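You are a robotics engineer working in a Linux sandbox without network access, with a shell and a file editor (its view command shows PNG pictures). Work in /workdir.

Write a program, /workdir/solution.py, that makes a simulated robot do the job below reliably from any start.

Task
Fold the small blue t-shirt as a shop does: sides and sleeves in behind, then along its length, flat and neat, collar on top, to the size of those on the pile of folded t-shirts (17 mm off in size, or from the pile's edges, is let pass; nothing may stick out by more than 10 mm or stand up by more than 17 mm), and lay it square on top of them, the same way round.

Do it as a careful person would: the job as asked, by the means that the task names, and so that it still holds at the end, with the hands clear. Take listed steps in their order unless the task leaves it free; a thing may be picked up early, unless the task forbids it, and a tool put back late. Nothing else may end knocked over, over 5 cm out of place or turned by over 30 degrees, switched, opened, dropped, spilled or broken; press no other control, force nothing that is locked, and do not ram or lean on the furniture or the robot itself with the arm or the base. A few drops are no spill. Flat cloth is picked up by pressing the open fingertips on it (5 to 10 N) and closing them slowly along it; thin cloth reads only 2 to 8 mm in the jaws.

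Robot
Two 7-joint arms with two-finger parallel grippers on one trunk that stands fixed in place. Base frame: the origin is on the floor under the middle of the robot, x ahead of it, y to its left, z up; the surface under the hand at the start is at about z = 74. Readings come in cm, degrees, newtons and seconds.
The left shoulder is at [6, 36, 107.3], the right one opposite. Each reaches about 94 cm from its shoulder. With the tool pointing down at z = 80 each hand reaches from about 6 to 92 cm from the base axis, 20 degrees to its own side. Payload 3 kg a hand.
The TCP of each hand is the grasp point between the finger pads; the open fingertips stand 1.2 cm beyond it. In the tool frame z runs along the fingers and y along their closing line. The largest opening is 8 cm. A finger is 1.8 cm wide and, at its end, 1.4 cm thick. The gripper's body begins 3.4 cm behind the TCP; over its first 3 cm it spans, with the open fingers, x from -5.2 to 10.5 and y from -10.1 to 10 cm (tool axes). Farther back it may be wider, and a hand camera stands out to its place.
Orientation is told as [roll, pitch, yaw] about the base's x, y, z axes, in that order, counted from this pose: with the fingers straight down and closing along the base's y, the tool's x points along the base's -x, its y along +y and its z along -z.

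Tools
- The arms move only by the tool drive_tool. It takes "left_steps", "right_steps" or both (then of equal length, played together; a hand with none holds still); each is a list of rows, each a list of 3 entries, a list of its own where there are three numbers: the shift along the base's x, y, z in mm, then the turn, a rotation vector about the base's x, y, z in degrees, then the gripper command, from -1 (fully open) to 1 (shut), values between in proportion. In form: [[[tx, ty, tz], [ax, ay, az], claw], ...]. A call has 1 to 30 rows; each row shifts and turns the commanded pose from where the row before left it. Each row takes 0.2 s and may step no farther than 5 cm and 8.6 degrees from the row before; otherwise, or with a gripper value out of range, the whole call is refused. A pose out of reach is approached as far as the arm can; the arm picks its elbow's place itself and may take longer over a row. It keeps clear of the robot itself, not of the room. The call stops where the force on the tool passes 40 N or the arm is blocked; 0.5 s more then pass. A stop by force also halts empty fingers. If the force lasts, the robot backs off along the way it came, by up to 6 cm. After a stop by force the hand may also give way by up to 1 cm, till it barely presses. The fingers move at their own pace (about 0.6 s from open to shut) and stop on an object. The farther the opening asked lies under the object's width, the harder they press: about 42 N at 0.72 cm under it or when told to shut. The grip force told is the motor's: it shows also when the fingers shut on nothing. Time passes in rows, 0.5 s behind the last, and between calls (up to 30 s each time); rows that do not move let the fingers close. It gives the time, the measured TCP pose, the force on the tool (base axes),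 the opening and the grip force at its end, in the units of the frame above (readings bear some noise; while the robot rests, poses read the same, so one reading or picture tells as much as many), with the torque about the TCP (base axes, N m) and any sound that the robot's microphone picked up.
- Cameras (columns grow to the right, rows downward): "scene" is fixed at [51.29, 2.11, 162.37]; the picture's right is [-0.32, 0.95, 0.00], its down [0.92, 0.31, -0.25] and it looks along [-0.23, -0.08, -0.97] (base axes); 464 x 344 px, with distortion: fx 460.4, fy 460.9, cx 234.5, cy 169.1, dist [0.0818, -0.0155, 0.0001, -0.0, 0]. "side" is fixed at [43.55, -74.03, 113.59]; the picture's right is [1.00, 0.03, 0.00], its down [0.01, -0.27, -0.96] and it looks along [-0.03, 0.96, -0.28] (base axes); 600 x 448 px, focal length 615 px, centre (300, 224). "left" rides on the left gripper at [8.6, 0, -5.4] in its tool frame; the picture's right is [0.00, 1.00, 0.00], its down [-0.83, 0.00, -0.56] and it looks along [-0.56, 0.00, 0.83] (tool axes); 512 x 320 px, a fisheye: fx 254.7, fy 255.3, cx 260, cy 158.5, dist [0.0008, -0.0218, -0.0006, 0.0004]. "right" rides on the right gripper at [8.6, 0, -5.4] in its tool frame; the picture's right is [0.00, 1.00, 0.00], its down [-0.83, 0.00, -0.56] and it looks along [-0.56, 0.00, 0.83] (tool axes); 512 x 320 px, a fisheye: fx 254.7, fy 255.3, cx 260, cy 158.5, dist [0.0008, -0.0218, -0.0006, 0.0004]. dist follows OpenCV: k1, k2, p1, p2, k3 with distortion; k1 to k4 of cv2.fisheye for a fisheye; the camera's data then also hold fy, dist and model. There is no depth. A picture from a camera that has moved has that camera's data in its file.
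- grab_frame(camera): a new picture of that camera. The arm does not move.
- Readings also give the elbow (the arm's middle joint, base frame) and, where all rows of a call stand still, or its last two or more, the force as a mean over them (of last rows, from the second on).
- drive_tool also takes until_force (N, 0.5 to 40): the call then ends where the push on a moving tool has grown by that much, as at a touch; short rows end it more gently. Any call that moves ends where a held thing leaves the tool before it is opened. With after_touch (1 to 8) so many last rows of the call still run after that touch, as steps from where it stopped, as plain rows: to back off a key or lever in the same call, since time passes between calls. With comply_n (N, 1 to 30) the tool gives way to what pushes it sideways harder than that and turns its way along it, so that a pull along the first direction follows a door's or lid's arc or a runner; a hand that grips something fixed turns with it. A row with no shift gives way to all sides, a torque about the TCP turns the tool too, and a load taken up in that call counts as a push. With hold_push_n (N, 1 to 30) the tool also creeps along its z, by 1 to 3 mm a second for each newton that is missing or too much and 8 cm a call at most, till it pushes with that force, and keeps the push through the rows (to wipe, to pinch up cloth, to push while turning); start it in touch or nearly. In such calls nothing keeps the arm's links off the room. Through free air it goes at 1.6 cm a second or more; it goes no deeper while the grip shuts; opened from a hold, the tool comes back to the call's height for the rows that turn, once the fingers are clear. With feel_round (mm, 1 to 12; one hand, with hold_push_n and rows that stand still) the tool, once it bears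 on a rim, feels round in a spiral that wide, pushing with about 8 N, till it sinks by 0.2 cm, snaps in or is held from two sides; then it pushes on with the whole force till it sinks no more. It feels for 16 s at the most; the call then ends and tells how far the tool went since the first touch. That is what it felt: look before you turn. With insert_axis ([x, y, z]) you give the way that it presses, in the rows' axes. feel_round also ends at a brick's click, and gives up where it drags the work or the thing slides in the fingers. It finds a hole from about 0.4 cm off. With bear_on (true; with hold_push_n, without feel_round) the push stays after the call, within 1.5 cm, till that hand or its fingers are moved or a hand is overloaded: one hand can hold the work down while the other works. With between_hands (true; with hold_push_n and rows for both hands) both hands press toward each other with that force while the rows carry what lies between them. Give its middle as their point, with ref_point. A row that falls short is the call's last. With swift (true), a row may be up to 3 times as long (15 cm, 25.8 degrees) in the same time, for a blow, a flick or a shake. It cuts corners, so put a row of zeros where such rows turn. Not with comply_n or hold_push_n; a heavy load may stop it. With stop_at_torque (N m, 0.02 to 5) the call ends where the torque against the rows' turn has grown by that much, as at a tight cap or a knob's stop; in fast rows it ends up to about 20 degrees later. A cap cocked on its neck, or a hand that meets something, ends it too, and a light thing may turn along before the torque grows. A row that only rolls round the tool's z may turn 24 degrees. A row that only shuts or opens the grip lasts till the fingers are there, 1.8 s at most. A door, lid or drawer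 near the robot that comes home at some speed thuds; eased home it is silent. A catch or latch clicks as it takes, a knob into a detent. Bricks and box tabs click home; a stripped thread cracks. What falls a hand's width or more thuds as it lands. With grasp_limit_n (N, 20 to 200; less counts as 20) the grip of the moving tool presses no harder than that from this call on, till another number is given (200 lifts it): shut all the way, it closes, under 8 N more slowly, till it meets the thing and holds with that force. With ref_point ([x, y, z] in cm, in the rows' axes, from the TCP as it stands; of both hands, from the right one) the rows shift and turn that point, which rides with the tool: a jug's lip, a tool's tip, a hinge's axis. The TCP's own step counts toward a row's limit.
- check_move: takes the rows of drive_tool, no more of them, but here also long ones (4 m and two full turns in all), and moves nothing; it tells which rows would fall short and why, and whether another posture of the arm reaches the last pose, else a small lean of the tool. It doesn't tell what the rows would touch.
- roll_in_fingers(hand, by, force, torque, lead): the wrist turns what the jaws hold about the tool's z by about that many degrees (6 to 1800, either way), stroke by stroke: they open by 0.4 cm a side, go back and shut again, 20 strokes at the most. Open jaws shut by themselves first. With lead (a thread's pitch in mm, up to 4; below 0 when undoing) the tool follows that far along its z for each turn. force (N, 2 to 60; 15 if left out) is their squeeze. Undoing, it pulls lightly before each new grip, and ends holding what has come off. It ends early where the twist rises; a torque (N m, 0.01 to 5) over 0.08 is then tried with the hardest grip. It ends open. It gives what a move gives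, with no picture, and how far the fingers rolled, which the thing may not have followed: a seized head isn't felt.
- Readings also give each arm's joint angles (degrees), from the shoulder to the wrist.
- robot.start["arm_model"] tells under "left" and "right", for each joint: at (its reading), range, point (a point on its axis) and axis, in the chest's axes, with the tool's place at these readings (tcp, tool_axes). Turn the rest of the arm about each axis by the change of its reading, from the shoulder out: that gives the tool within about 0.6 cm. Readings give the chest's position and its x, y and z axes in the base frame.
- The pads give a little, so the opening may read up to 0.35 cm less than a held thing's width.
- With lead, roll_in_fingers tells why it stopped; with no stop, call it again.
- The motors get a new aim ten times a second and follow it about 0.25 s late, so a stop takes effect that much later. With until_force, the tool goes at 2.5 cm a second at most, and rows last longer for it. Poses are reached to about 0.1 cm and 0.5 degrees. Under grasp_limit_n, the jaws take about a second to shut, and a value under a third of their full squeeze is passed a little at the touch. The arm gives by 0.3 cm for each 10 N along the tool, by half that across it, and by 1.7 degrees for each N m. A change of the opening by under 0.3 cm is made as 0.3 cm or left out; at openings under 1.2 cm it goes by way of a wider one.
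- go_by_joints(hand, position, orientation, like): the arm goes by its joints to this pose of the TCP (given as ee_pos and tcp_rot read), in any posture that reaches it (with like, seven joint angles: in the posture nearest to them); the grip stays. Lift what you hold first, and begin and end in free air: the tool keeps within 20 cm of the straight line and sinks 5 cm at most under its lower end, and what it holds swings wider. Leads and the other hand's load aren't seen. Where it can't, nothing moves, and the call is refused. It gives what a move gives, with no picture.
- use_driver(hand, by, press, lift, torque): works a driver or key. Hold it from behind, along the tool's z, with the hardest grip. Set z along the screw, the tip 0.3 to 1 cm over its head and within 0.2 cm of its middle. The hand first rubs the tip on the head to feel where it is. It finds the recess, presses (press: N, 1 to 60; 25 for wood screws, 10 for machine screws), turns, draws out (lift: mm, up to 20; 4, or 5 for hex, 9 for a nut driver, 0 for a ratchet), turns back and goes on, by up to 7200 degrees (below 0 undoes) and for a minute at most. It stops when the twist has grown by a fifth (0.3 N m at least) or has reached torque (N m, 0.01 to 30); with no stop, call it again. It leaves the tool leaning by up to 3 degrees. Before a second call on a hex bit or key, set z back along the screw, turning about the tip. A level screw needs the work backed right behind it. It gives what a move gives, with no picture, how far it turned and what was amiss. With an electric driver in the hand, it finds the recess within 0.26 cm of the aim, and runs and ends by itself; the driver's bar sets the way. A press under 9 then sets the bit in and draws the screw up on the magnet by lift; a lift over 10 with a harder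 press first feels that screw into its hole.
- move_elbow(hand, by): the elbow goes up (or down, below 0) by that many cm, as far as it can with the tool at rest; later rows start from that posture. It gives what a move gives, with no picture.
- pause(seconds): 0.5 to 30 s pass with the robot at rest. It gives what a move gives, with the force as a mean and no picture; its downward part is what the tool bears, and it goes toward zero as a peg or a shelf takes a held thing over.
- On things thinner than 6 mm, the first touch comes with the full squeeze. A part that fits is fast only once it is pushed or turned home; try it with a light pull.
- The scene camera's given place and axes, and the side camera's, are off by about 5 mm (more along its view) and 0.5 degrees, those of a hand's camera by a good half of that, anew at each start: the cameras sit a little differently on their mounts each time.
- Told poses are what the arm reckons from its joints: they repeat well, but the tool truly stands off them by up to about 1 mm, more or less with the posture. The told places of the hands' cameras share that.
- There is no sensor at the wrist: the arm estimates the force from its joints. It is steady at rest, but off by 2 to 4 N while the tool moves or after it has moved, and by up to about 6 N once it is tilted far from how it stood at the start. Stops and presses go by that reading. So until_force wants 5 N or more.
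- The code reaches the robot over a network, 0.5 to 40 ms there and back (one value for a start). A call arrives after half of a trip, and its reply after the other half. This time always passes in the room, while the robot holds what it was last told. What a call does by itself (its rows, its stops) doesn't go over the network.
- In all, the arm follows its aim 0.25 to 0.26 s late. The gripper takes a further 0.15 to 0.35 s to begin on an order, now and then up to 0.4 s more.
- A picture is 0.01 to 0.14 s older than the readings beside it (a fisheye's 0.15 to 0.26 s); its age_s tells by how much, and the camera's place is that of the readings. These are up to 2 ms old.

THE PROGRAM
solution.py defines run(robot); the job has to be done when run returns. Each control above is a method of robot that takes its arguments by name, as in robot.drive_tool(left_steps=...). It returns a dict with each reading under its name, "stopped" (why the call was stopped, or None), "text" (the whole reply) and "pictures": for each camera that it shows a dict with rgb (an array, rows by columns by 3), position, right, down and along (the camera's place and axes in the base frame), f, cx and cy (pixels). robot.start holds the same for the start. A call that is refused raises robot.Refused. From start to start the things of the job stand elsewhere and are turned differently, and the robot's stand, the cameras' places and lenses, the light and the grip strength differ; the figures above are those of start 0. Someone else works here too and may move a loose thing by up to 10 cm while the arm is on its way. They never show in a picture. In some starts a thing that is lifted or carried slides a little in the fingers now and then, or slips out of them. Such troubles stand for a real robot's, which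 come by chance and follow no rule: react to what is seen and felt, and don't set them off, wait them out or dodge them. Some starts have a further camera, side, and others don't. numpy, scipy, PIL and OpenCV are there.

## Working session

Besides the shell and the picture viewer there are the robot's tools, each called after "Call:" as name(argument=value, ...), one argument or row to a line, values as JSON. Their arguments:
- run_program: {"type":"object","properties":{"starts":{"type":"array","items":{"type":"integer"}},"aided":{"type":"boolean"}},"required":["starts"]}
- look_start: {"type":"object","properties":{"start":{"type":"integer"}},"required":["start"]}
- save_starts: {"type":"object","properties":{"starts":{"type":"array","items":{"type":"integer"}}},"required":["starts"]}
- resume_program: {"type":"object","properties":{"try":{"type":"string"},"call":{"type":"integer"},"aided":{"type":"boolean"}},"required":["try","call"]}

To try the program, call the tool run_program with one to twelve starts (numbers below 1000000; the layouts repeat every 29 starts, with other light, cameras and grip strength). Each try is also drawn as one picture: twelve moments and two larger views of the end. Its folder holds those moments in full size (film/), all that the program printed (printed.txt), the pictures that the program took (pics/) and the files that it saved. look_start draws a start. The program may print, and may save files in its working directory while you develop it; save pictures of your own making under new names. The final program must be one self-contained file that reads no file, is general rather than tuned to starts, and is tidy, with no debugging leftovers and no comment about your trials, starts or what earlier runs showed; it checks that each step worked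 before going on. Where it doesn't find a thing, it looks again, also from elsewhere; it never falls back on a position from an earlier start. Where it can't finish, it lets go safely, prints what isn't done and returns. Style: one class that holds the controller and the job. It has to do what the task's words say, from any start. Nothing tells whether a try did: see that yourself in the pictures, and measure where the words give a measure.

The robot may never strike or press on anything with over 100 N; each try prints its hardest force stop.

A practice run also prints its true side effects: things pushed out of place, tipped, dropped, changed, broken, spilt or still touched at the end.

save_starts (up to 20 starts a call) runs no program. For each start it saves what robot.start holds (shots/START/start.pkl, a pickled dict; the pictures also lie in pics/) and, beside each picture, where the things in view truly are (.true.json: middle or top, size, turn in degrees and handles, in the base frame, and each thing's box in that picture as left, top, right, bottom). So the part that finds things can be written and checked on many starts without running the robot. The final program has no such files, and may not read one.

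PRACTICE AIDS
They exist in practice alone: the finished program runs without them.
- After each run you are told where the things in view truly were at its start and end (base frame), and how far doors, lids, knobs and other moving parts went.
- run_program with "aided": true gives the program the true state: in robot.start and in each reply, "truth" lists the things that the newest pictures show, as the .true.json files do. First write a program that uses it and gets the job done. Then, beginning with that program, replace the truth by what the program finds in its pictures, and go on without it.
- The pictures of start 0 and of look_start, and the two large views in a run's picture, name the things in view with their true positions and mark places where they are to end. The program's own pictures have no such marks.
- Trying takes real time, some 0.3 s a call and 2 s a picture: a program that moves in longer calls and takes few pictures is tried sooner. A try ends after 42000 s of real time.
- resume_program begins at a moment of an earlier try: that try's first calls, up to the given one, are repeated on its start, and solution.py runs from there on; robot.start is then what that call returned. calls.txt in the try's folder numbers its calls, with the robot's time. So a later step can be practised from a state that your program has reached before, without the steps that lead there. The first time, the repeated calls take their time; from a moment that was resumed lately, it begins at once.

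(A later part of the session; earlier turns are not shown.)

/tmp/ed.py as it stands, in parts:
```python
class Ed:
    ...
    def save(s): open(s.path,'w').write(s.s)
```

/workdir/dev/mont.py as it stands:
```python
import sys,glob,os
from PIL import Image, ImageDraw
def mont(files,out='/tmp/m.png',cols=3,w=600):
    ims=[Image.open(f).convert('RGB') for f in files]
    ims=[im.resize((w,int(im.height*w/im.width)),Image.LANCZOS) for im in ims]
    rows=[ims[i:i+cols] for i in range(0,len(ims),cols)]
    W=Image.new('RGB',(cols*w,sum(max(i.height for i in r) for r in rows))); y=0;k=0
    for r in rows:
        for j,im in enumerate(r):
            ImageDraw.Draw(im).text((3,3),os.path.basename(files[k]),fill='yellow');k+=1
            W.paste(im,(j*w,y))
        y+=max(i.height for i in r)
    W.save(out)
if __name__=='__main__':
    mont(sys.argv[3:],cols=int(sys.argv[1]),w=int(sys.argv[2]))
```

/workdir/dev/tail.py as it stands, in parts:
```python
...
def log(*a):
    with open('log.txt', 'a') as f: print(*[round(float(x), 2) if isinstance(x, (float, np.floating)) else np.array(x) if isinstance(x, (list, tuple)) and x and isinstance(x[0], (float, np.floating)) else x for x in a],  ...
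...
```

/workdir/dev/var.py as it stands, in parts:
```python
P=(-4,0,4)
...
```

```bash
cd /workdir && for d in runs/017_start{89,75,77,85,58} runs/012_start{46,48,64,65,71,82}; do echo $d; grep -v "^    J" $d/log.txt | grep "|l.*|r" | grep -B0 -A1 "76\.[5-9].*o0\.[2-9].*76\.[5-9].*o0\.[2-9]" | tail -2 | cut -c1-200; done; grep -n "def let_go" -A10 dev/src_v3.py; ls runs/012_start65/*.png | tr '\n' ' '
```

```text
runs/017_start89
  t=89.8  |l [33.41, 0.26, 76.76] err[ 0.13 -0.07  0.1 ] F[-0.8, 0.6, 2.9] o0.37 g34 |r [32.73, -14.61, 76.78] err[0.23 0.04 0.12] F[-0.2, 0.2, 0.6] o0.44 g8
  t=92.0  |l [30.78, 0.49, 83.63] err[ 0.19  0.02 -0.03] F[0.3, -0.9, 0.0] o2.96 g0 |r [30.06, -14.53, 83.73] err[ 0.25 -0.03  0.04] F[-0.3, 0.0, -0.5] o3.03 g0
runs/017_start75
  t=84.4  |l [31.81, 3.95, 76.79] err[ 0.   -0.12  0.12] F[-1.3, -0.4, 3.8] o0.42 g42 |r [31.55, -11.0, 76.71] err[-0.16 -0.07  0.04] F[-0.1, 0.7, 0.5] o0.38 g33
  t=86.4  |l [29.22, 4.0, 83.64] err[ 0.11 -0.09 -0.03] F[-0.6, 0.4, 0.0] o3.01 g0 |r [28.9, -11.07, 83.6] err[-0.11 -0.16 -0.07] F[0.0, 0.5, -1.6] o3.01 g0
runs/017_start77
  t=86.1  |l [40.24, 12.94, 76.73] err[0.05 0.03 0.07] F[-0.4, 0.5, 4.8] o0.38 g40 |r [39.82, -2.01, 76.81] err[-0.17  0.08  0.15] F[-0.1, 1.2, 5.2] o0.42 g40
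  t=88.1  |l [37.54, 13.07, 83.58] err[ 0.05  0.12 -0.08] F[-2.2, -1.7, -1.2] o2.97 g0 |r [37.29, -2.1, 83.62] err[-0.   -0.05 -0.04] F[0.6, 0.5, 0.9] o3.01 g0
runs/017_start85
  t=101.9  |l [38.9, 13.09, 76.69] err[-0.13 -0.1   0.  ] F[-1.0, 0.1, 3.6] o0.39 g40 |r [38.78, -1.76, 76.72] err[0.12 0.04 0.03] F[-2.8, 1.6, 1.9] o0.41 g40
  t=104.6  |l [36.33, 13.24, 83.53] err[ 0.   -0.02 -0.16] F[-1.3, -0.7, -0.1] o2.99 g0 |r [36.04, -1.75, 83.6] err[ 0.08 -0.02 -0.09] F[-1.0, 0.8, -2.2] o3.01 g0
runs/017_start58
  t=81.3  |l [31.86, 8.83, 76.68] err[-0.11 -0.04  0.01] F[1.3, 0.7, 4.4] o0.40 g20 |r [29.79, -5.94, 76.68] err[-0.02  0.03  0.01] F[0.5, -0.1, 3.4] o0.32 g33
  t=83.8  |l [29.28, 9.27, 83.56] err[-0.02  0.01 -0.11] F[-0.2, -1.8, -1.9] o3.01 g0 |r [27.08, -5.6, 83.63] err[-0.06 -0.02 -0.04] F[1.8, 0.6, 0.2] o3.02 g0
runs/012_start46
  t=90.6  |l [30.86, 3.0, 76.68] err[ 0.07 -0.05 -0.02] F[-0.2, 1.6, 3.1] o0.39 g44 |r [31.43, -11.97, 76.72] err[-0.   -0.04  0.02] F[-1.1, 0.3, 2.6] o0.39 g16
  t=92.8  |l [26.84, 2.88, 83.6] err[ 0.04 -0.   -0.1 ] F[0.7, 0.5, -1.2] o2.99 g0 |r [27.43, -12.16, 83.61] err[-0.   -0.06 -0.09] F[-0.4, -0.2, 0.7] o2.98 g0
runs/012_start48
runs/012_start64
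  t=101.8  |l [40.24, 21.24, 76.59] err[-0.06  0.03 -0.11] F[2.3, -1.4, 5.2] o0.46 g10 |r [35.93, 6.97, 76.77] err[0.03 0.1  0.07] F[-0.6, 0.4, 1.5] o0.36 g33
  t=104.8  |l [36.51, 22.4, 83.53] err[ 0.03  0.02 -0.17] F[2.3, 0.9, -0.1] o2.96 g0 |r [32.28, 8.01, 83.57] err[ 0.2  -0.03 -0.13] F[-0.9, 1.4, -0.9] o2.96 g0
runs/012_start65
  t=95.4  |l [37.5, 12.76, 76.64] err[ 0.11 -0.02 -0.06] F[-0.8, 0.3, 3.1] o0.37 g35 |r [37.75, -2.11, 76.78] err[-0.11  0.1   0.08] F[-1.5, 0.7, 3.0] o0.37 g35
  t=98.3  |l [33.55, 12.67, 83.46] err[ 0.16  0.02 -0.24] F[1.1, 0.7, -2.9] o2.96 g0 |r [33.93, -2.34, 83.68] err[ 0.07 -0.   -0.02] F[-2.2, -0.4, 1.5] o2.96 g0
runs/012_start71
  t=100.8  |l [37.45, 17.45, 76.66] err[-0.02 -0.03 -0.04] F[1.2, 0.5, 5.2] o0.41 g42 |r [36.8, 2.44, 76.73] err[-0.07 -0.05  0.03] F[-1.5, 2.8, 1.9] o0.63 g5
  t=103.7  |l [33.48, 17.68, 83.59] err[ 0.01  0.04 -0.11] F[0.3, 0.1, -0.4] o3.00 g0 |r [32.93, 2.6, 83.73] err[ 0.06 -0.05  0.03] F[-0.9, 1.4, -2.1] o3.03 g0
runs/012_start82
  t=87.0  |l [30.85, 10.88, 76.68] err[-0.15  0.03 -0.02] F[1.1, -0.9, 4.9] o0.35 g31 |r [32.13, -3.98, 76.76] err[-0.01  0.13  0.06] F[-2.0, 0.3, 3.2] o0.46 g30
  t=89.3  |l [27.0, 10.65, 83.53] err[-0.01  0.1  -0.17] F[2.0, -0.7, 0.3] o3.06 g0 |r [28.25, -4.31, 83.67] err[ 0.1   0.1  -0.03] F[-0.7, 0.2, -2.3] o2.96 g0
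550:    def let_go(self, onward):
551-        """Open with the rear finger at rest, tip the held edge over with it, and rise."""
552-        steps = ((0.5, 0, 1.5), (1.3, 0, 3), (2.2, 0, 3), (3.2, 0, 3), (4.2, 0.3, 3), (5, 3, 3), (4, 7, 3))
553-        self.move(**{hand: [self.changed(self.aim[hand], ahead * self.heading(angle), up, opening) for ahead, up, opening in steps]
554-                     for hand, angle in onward.items()})
555-
556-    # ----------------------------------------------------------------------- job
557-
558-    def survey(self):
559-        """Find the shirt and the pile, and feel the heights of the table and the pile."""
560-        self.map_table([self.corrected(hand, self.robot.start["pictures"][hand]) for hand in self.HANDS])
runs/012_start65/00look_left.png runs/012_start65/00look_right.png runs/012_start65/00look_scene.png runs/012_start65/00look_side.png runs/012_start65/01look_left.png runs/012_start65/01look_right.png runs/012_start65/01look_scene.png runs/012_start65/01look_side.png runs/012_start65/02look_left.png runs/012_start65/02look_right.png runs/012_start65/03look_right.png runs/012_start65/04look_right.png runs/012_start65/05look_left.png runs/012_start65/05look_right.png runs/012_start65/06look_left.png runs/012_start65/06look_right.png runs/012_start65/07look_left.png runs/012_start65/07look_right.png runs/012_start65/08pinch_left.png runs/012_start65/08pinch_right.png runs/012_start65/09look_left.png runs/012_start65/09look_right.png runs/012_start65/10look_left.png runs/012_start65/10look_right.png runs/012_start65/11pinch_left.png runs/012_start65/11pinch_right.png runs/012_start65/12look_left.png runs/012_start65/12look_right.png runs/012_start65/13look_left.png runs/012_start65/13look_right.png runs/012_start65/14pinch_left.png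 runs/012_start65/14pinch_right.png runs/012_start65/15look_right.png runs/012_start65/16look_right.png runs/012_start65/17look_right.png runs/012_start65/18look_right.png runs/012_start65/19pinch_right.png runs/012_start65/20over_right.png runs/012_start65/21look_right.png runs/012_start65/22look_right.png runs/012_start65/23look_right.png runs/012_start65/24end_scene.png runs/012_start65/24end_side.png runs/012_start65/film.png 
```

```bash
cd /workdir && rm -f /tmp/m.png; f=""; for d in runs/017_start{89,75,77,85,58} runs/012_start{46,48,64,65,71,82}; do n=$(awk '/^  look /{k=$2} /^measure_folded blue|^blue \[/{print k; exit}' $d/log.txt); [ -z "$n" ] && n=15; python - "$d" "$n" <<'E'
import sys; from PIL import Image
d,n=sys.argv[1],int(sys.argv[2]); import os
p=f'{d}/{n:02d}look_right.png'
Image.open(p).crop((130,20,380,260)).save('/tmp/p_'+d[5:]+'.png')
E
f="$f /tmp/p_${d:5}.png"; done; python dev/mont.py 4 400 $f
```

```text
(no output)
```

View /tmp/m.png

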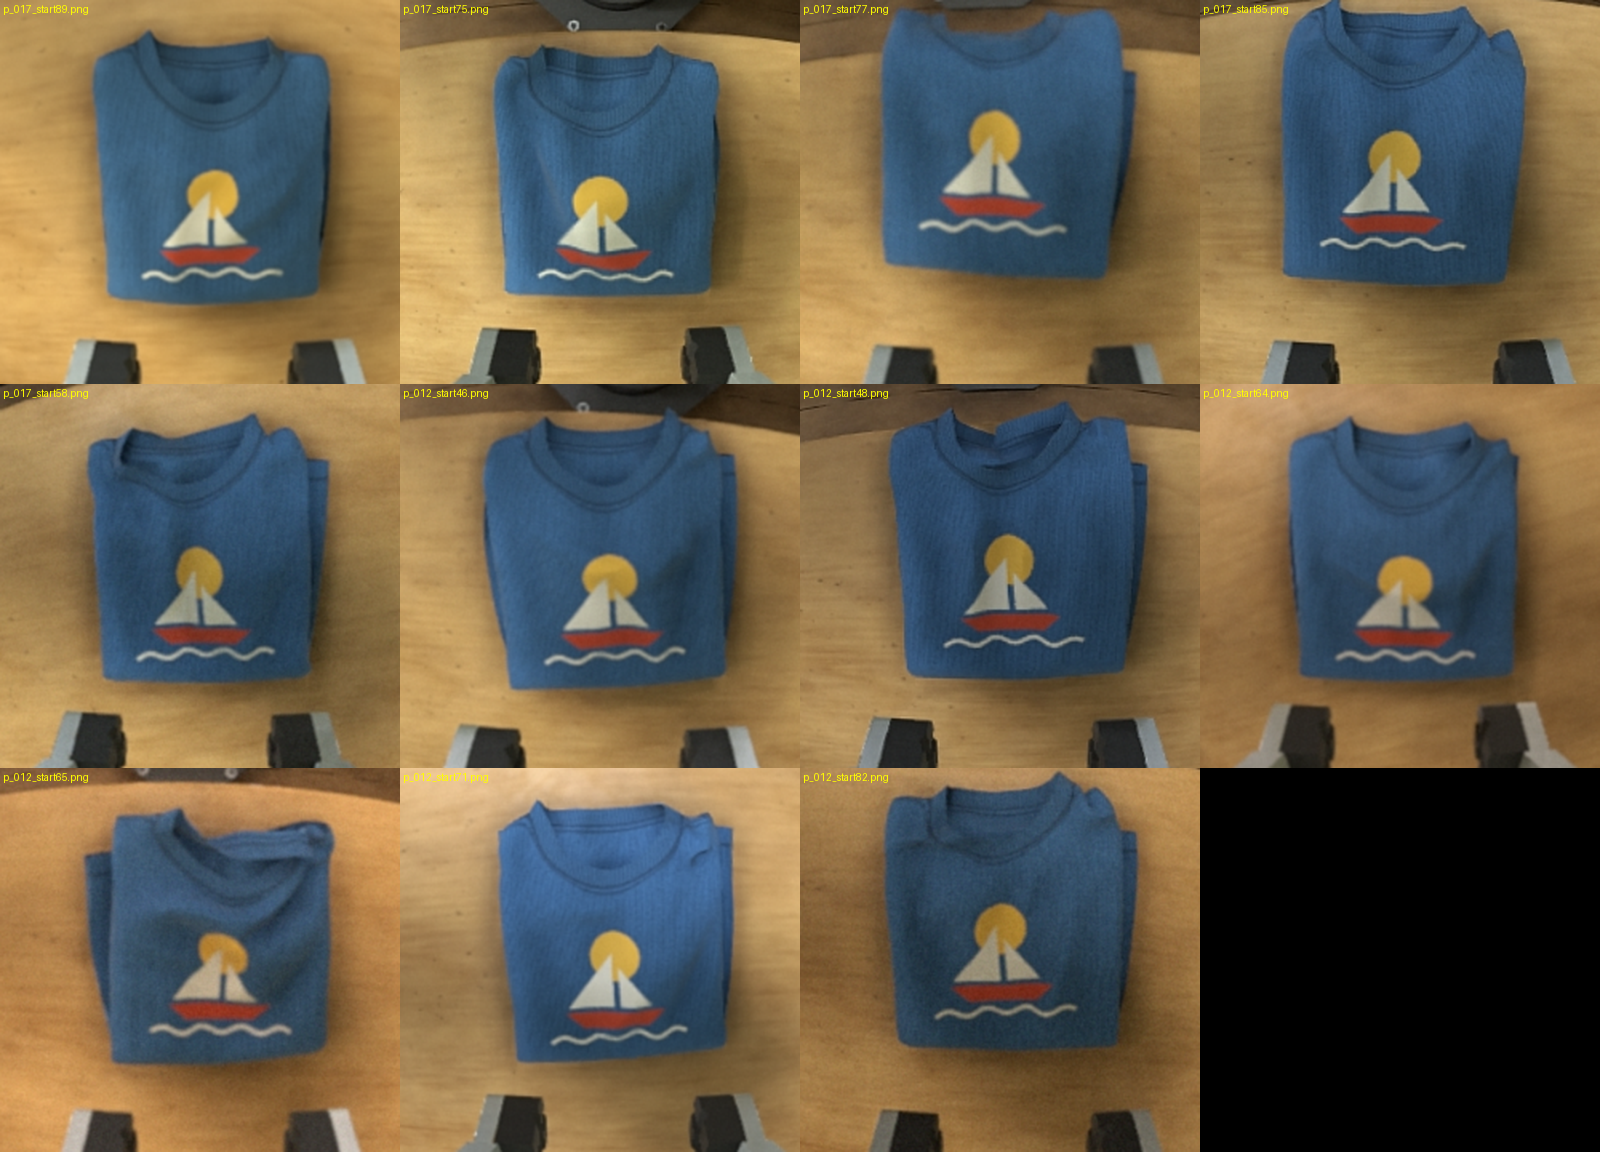

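```bash
cd /workdir && cat > dev/drag.py <<'E'
import sys,re,numpy as np
np.set_printoptions(precision=1,suppress=True,linewidth=220,floatmode='fixed')
def R(a): a=np.radians(a); return np.array([[np.cos(a),-np.sin(a)],[np.sin(a),np.cos(a)]])
def nums(l): return np.array([float(x) for x in re.findall(r'-?\d+\.?\d*',l)])
def ang(v): return np.degrees(np.arctan2(v[1],v[0]))
def quad(c): # fold-right, fold-left, collar-right, collar-left
    return c[np.lexsort((c[:,1],c[:,0]>c[:,0].mean()))]
def heads(q): return np.array([ang(q[2]-q[0]),ang(q[3]-q[1]),ang(q[1]-q[0])-90])
for d in sys.argv[1:]:
    T=None; st=0; H=[]
    for l in open(d+'/log.txt'):
        if 'Tblue' in l: v=nums(l); T=dict(c=v[:3],own=v[3:15].reshape(4,3),neck=v[15:18],top=v[18],cor=v[19:31].reshape(4,3))
        if 'Tred' in l: red=nums(l)
        if l.startswith('measure_folded red'): P=nums(l)
        if l.startswith('measure_folded blue') and st==0: B=nums(l)
        if l.startswith('corner') and st==0: st=1; T0=T; red0=red
        if st==1 and l.startswith('  t=') and nums(l.split('|')[1])[-2]<1: H.append(nums(l.split('|')[1]))
        if st==1 and l.startswith('measure_folded blue'):
            loc=lambda p:(p[...,:2]-red0[:2])@R(red0[3]); E=nums(l)
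            q0=quad((T0['cor'][:,:2]-B[:2])@R(B[2])); q1=quad(loc(T['cor'])); g0,g1=loc(H[0]),loc(H[-1])
            print(d[5:],'pile err',loc(P),'%.1f'%(P[2]-red0[3]),'| before',loc(B),'bend %.1f'%(B[2]-red0[3]),B[3:5],'true heads',heads(q0),'grip',(H[0][:2]-B[:2])@R(B[2]),'com',(T0['c'][:2]-B[:2])@R(B[2]),'line %.1f'%(ang(loc(T0['c'])-g0)-B[2]+red0[3]))
            print('      end grip',g1,'o',H[0][-2:],H[-1][-2:],'com',loc(T['c']),'line %.1f'%ang(loc(T['c'])-g1),'heads',heads(q1),'seen',loc(E),'%.1f'%(E[2]-red0[3]),E[3:5],'q',q1.ravel(),'redmove',loc(red))
            break
E
python dev/drag.py runs/017_start{89,75,77,85,58}
```

```text
017_start89 pile err [0.0 0.1] 1.5 | before [22.9 23.6] bend 16.8 [22.5 19.1] true heads [ 0.9 -1.3 -1.3] grip [-7.8 -6.7] com [-1.0 -0.3] line 43.4
      end grip [-8.1 -7.3] o [ 0.6 19.0] [ 0.5 34.0] com [-1.2 -0.8] line 43.3 heads [-1.6 -0.8  2.5] seen [-0.0 -0.5] 1.5 [22.6 20.2] q [-10.4  -9.9 -11.2   8.7   9.0 -10.4   9.3   8.4] redmove [0.0 0.0]
017_start75 pile err [-0.1 -0.2] 1.2 | before [24.2 21.5] bend 1.3 [21.7 18.3] true heads [ 1.3 -2.4 -3.8] grip [-7.4 -6.4] com [-0.8  0.0] line 44.5
      end grip [-8.0 -7.4] o [ 0.4 44.0] [ 0.4 44.0] com [-1.7  0.6] line 51.5 heads [4.0 8.8 6.0] seen [-0.7  0.3] 6.1 [21.3 19.6] q [ -9.9  -9.3 -11.8   8.7   8.7  -8.0   7.9  11.7] redmove [0.0 0.0]
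017_start77 pile err [ 0.1 -0.0] 0.8 | before [25.5 22.0] bend 0.6 [23.3 20.2] true heads [3.2 0.5 1.6] grip [-8.2 -7.3] com [-1.2  0.1] line 46.9
      end grip [-8.5 -8.0] o [ 0.6 31.0] [ 0.5 30.0] com [-1.8 -0.5] line 47.8 heads [0.5 0.8 1.1] seen [-0.4 -0.6] 1.1 [24.0 19.9] q [-11.9  -9.8 -12.2   8.8   9.2  -9.6   9.6   9.1] redmove [0.0 0.0]
017_start85 pile err [-0.3 -0.3] 1.7 | before [25.0 22.3] bend 1.7 [23.5 19.8] true heads [ 3.4 -3.2 -1.0] grip [-8.3 -7.1] com [-0.9  0.2] line 44.5
      end grip [-8.9 -8.2] o [ 0.6 40.0] [ 0.6 40.0] com [-2.0 -0.5] line 48.0 heads [2.2 2.1 2.6] seen [-1.1 -0.8] 3.0 [23.7 20.6] q [-11.3 -10.2 -12.1   8.4   9.2  -9.4   8.6   9.2] redmove [-0.0 -0.1]
017_start58 pile err [-0.3 -0.3] 0.9 | before [25.0 21.4] bend -0.4 [22.1 18.8] true heads [-0.7  1.0  3.2] grip [-7.6 -6.7] com [-1.0  0.2] line 46.3
      end grip [-8.2 -7.5] o [ 0.7 24.0] [ 0.7 25.0] com [-2.4 -0.3] line 51.0 heads [7.3 6.5 4.7] seen [-1.5 -0.3] 6.0 [22.4 19.1] q [-10.9 -10.1 -12.4   8.2   9.0  -7.5   6.7  10.3] redmove [-0.1 -0.1]
```

```bash
cd /workdir && cat /tmp/mock?.txt | awk '/stage/{s=$0} /better/{b=b" B"$2} /ARMS/{print $1, s, b; b=""}' | sort -n; cat dev/layouts.py | head -40; grep -v "^    J" runs/017_start59/log.txt | grep -A8 "measure_folded red" | head -30 | cut -c1-200; grep -v "^    J" runs/017_start94/log.txt | grep -B7 "^feel" | cut -c1-200
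```

```text
0     stage [ 64.5 -32.9  -5. ] bend 0 
1     stage [ 74.6 -30.2 -28.9] bend 0  B0 B2
2     stage [ 76.2 -31.9  32. ] bend 45  B2
3     stage [ 74.6 -22.  -24. ] bend 0  B2
4     stage [ 79.4 -26.7 -10.1] bend 0 
5     stage [68.4 -3.2 18.1] bend 0  B0
6     stage [66.3 -2.8 27.9] bend 0  B0 B2
7     stage [ 88.9 -26.5  -1. ] bend 30  B0
8     stage [67.5 -8.9 26. ] bend 0  B0
9     stage [ 71.1 -22.3  -5. ] bend 0  B2
10     stage [ 65.5 -20.7  -0.7] bend 0  B2
11     stage [ 79.3 -27.6  -6.1] bend 15  B2
12     stage [ 70.9 -11.1  11. ] bend 0  B2
13     stage [59.4 -4.3 10.9] bend 0  B0 B2
14     stage [ 75.2 -24.3 -11. ] bend 0 
15     stage [ 56.7 -18.6  28. ] bend 0 
16     stage [ 73.9 -35.7  -0.7] bend 0 
17     stage [ 72.4 -36.9  17.1] bend 40  B2
18     stage [ 88.  -24.1  -4. ] bend 10  B2
19     stage [ 85.  -13.8   5.9] bend 0 
20     stage [ 66.8 -25.6  -6.9] bend 0  B2
21     stage [ 75.6 -19.4  12. ] bend 0 
22     stage [ 66.4 -13.2  16. ] bend 0 
23     stage [ 71.6 -21.4  15. ] bend 0  B2
24     stage [60.5 -6.9 34. ] bend 0  B2
25     stage [ 74.4 -26.9   6.1] bend 0 
26     stage [ 83.  -23.5  -1.9] bend 0 
27     stage [ 85.8 -12.5   2.2] bend 0  B0
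28     stage [ 71.1 -16.1  -0.8] bend 0  B2
LAYOUTS = [(27.4, 2.9, -9.6, 37.5, -51.8, -5.0), (29.9, 15.8, -2.4, 42.2, -36.5, -29.0), (27.6, -10.0, -2.4, 53.0, -50.2, -13.0), (30.4, 15.4, -7.5, 42.9, -31.1, -24.0), (31.3, 3.7, -2.0, 50.8, -43.1, -10.0), (32.8, 10.6, 2.6, 51.0, -31.2, 18.0), (30.4, 12.5, -14.3, 53.9, -33.4, 28.0), (37.5, 12.6, 11.7, 59.4, -35.4, -31.0), (34.4, -1.3, -1.6, 54.1, -39.0, 26.0), (25.6, -8.6, 7.1, 44.1, -41.2, -5.0), (29.1, 8.6, 1.8, 40.0, -41.6, -1.0), (29.8, 17.6, -16.0, 49.8, -40.1, -21.0), (25.9, 7.9, 12.1, 50.1, -36.8, 11.0), (27.3, 20.3, -7.9, 38.6, -29.9, 11.0), (32.7, -5.0, -1.4, 46.3, -40.3, -11.0), (33.9, -1.8, 6.5, 44.4, -49.2, 28.0), (26.4, -3.0, -8.1, 48.4, -56.6, -1.0), (26.2, -5.5, 1.9, 45.8, -50.6, -23.0), (34.0, 8.3, 0.3, 59.5, -39.7, -14.0), (37.3, 5.7, -1.0, 62.0, -37.5, 6.0), (24.2, 1.2, 0.3, 39.1, -43.6, -7.0), (32.8, 9.7, -13.2, 55.3, -45.4, 12.0), (33.0, 4.6, -3.8, 48.0, -40.6, 16.0), (23.2, -7.2, 2.2, 52.7, -48.4, 15.0), (20.1, 6.7, 0.2, 51.4, -38.6, 34.0), (31.7, 7.9, -21.1, 51.5, -50.7, 6.0), (35.4, 1.3, -0.8, 57.0, -43.8, -2.0), (36.0, 14.2, 3.1, 61.4, -34.7, 2.0), (23.9, -3.6, 6.7, 45.5, -37.0, -1.0)]
measure_folded red [ 42.18 -36.58 -28.31] [21.82 17.95]
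  t=6.9  |r [42.14, -36.65, 81.67] err[-0.04 -0.07 -0.03] F[-1.1, 2.5, 0.0] o4.00 g0
  t=9.8 a hand fell short |r [42.12, -36.65, 79.24] err[0. 0. 0.] F[0.1, 2.9, 1.2] o4.00 g0
  t=15.3  |r [42.13, -36.6, 78.91] err[ 0.01  0.05 -0.33] F[-2.6, 2.9, 6.3] o4.00 g0
  t=16.2  |r [42.17, -36.63, 86.72] err[ 0.04 -0.03 -0.19] F[0.6, 2.4, -0.4] o4.00 g0
feel right 77.71
  t=18.3  |l [50.35, 22.81, 77.74] err[-0.01 -0.02  0.04] F[1.2, 0.5, 3.2] o3.95 g0
  t=21.2  |l [50.3, 22.83, 77.04] err[-0.06  0.   -0.66] F[0.8, 0.1, 3.9] o3.95 g0
  t=22.2  |l [50.31, 22.92, 85.08] err[0.01 0.09 0.04] F[0.3, -0.4, -0.8] o3.95 g0
--
measure_folded red [ 42.15 -36.52 -28.03] [21.92 17.99]
  t=26.7  |l [43.73, 31.06, 103.0] err[ 0.03 -0.08 -0.05] F[0.2, -0.7, 0.4] o3.95 g0 |r [57.2, -1.51, 103.08] err[-0.03 -0.    0.03] F[0.0, 1.4, -0.6] o4.00 g0
  look 5
  Tblue [53.  14.8 74.2] [[29.2, -0.9, 74.2], [30.6, 32.4, 74.2], [65.6, 39.5, 74.3], [63.4, -11.0, 74.3]] [73.3 13.9 74.2] top 74.8 [[63.4, -11.0, 74.3], [65.6, 39.5, 74.3], [30.6, 32.4, 74.2], [29.2
fit 0 [29.44 15.54 -1.86] 0.71 stray 0.39
better_place [27.94 14.04 -1.86]
  t=29.9  |r [61.3, -3.0, 83.86] err[-0.06  0.    0.02] F[0.5, 2.2, -0.4] o8.00 g0 |l [34.14, 5.8, 83.83] err[ 0.01 -0.09 -0.01] F[-0.1, 2.1, 0.0] o8.00 g0
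  t=33.4  |r [59.81, -4.53, 84.82] err[-0.05 -0.03 -0.02] F[1.5, 1.4, -0.2] o8.00 g0 |l [32.68, 4.33, 84.84] err[ 0.05 -0.06  0.  ] F[-1.0, -0.1, 0.5] o8.00 g0
  t=37.1  |l [41.46, 29.55, 103.01] err[ 0.03 -0.06 -0.04] F[-0.6, 0.8, 0.7] o3.96 g0 |r [55.33, -2.93, 103.09] err[-0.05 -0.07  0.04] F[0.5, 0.7, -0.6] o4.03 g0
square_up [ 59.11 -35.3  -30.79] [17.26 18.91]
square_up [ 59.11 -35.3  -30.79] [17.26 18.91]
measure_folded red [ 59.18 -35.34 -30.79] [22.18 18.28]
  t=7.9  |r [59.12, -35.34, 81.66] err[-0.06  0.   -0.04] F[0.7, -1.3, 0.6] o3.99 g0
  t=10.8 a hand fell short |r [59.17, -35.34, 79.1] err[0. 0. 0.] F[-0.1, -1.4, 2.0] o3.99 g0
  t=16.3  |r [59.14, -35.33, 78.9] err[-0.03  0.01 -0.2 ] F[-1.9, -2.0, 6.9] o3.99 g0
  t=17.2  |r [59.19, -35.32, 86.63] err[ 0.05  0.01 -0.27] F[0.2, -0.9, -0.1] o3.99 g0
feel right 77.7
  t=19.4  |l [55.63, 24.54, 77.77] err[-0.01 -0.01  0.07] F[-0.1, 0.8, 2.1] o3.99 g0
  t=22.3  |l [55.63, 24.55, 76.79] err[-0.01 -0.   -0.91] F[0.1, 0.1, 3.4] o3.99 g0
  t=23.3  |l [55.59, 24.53, 84.79] err[-0.04 -0.02  0.  ] F[0.1, 0.4, -0.3] o3.99 g0
feel left 75.59
```

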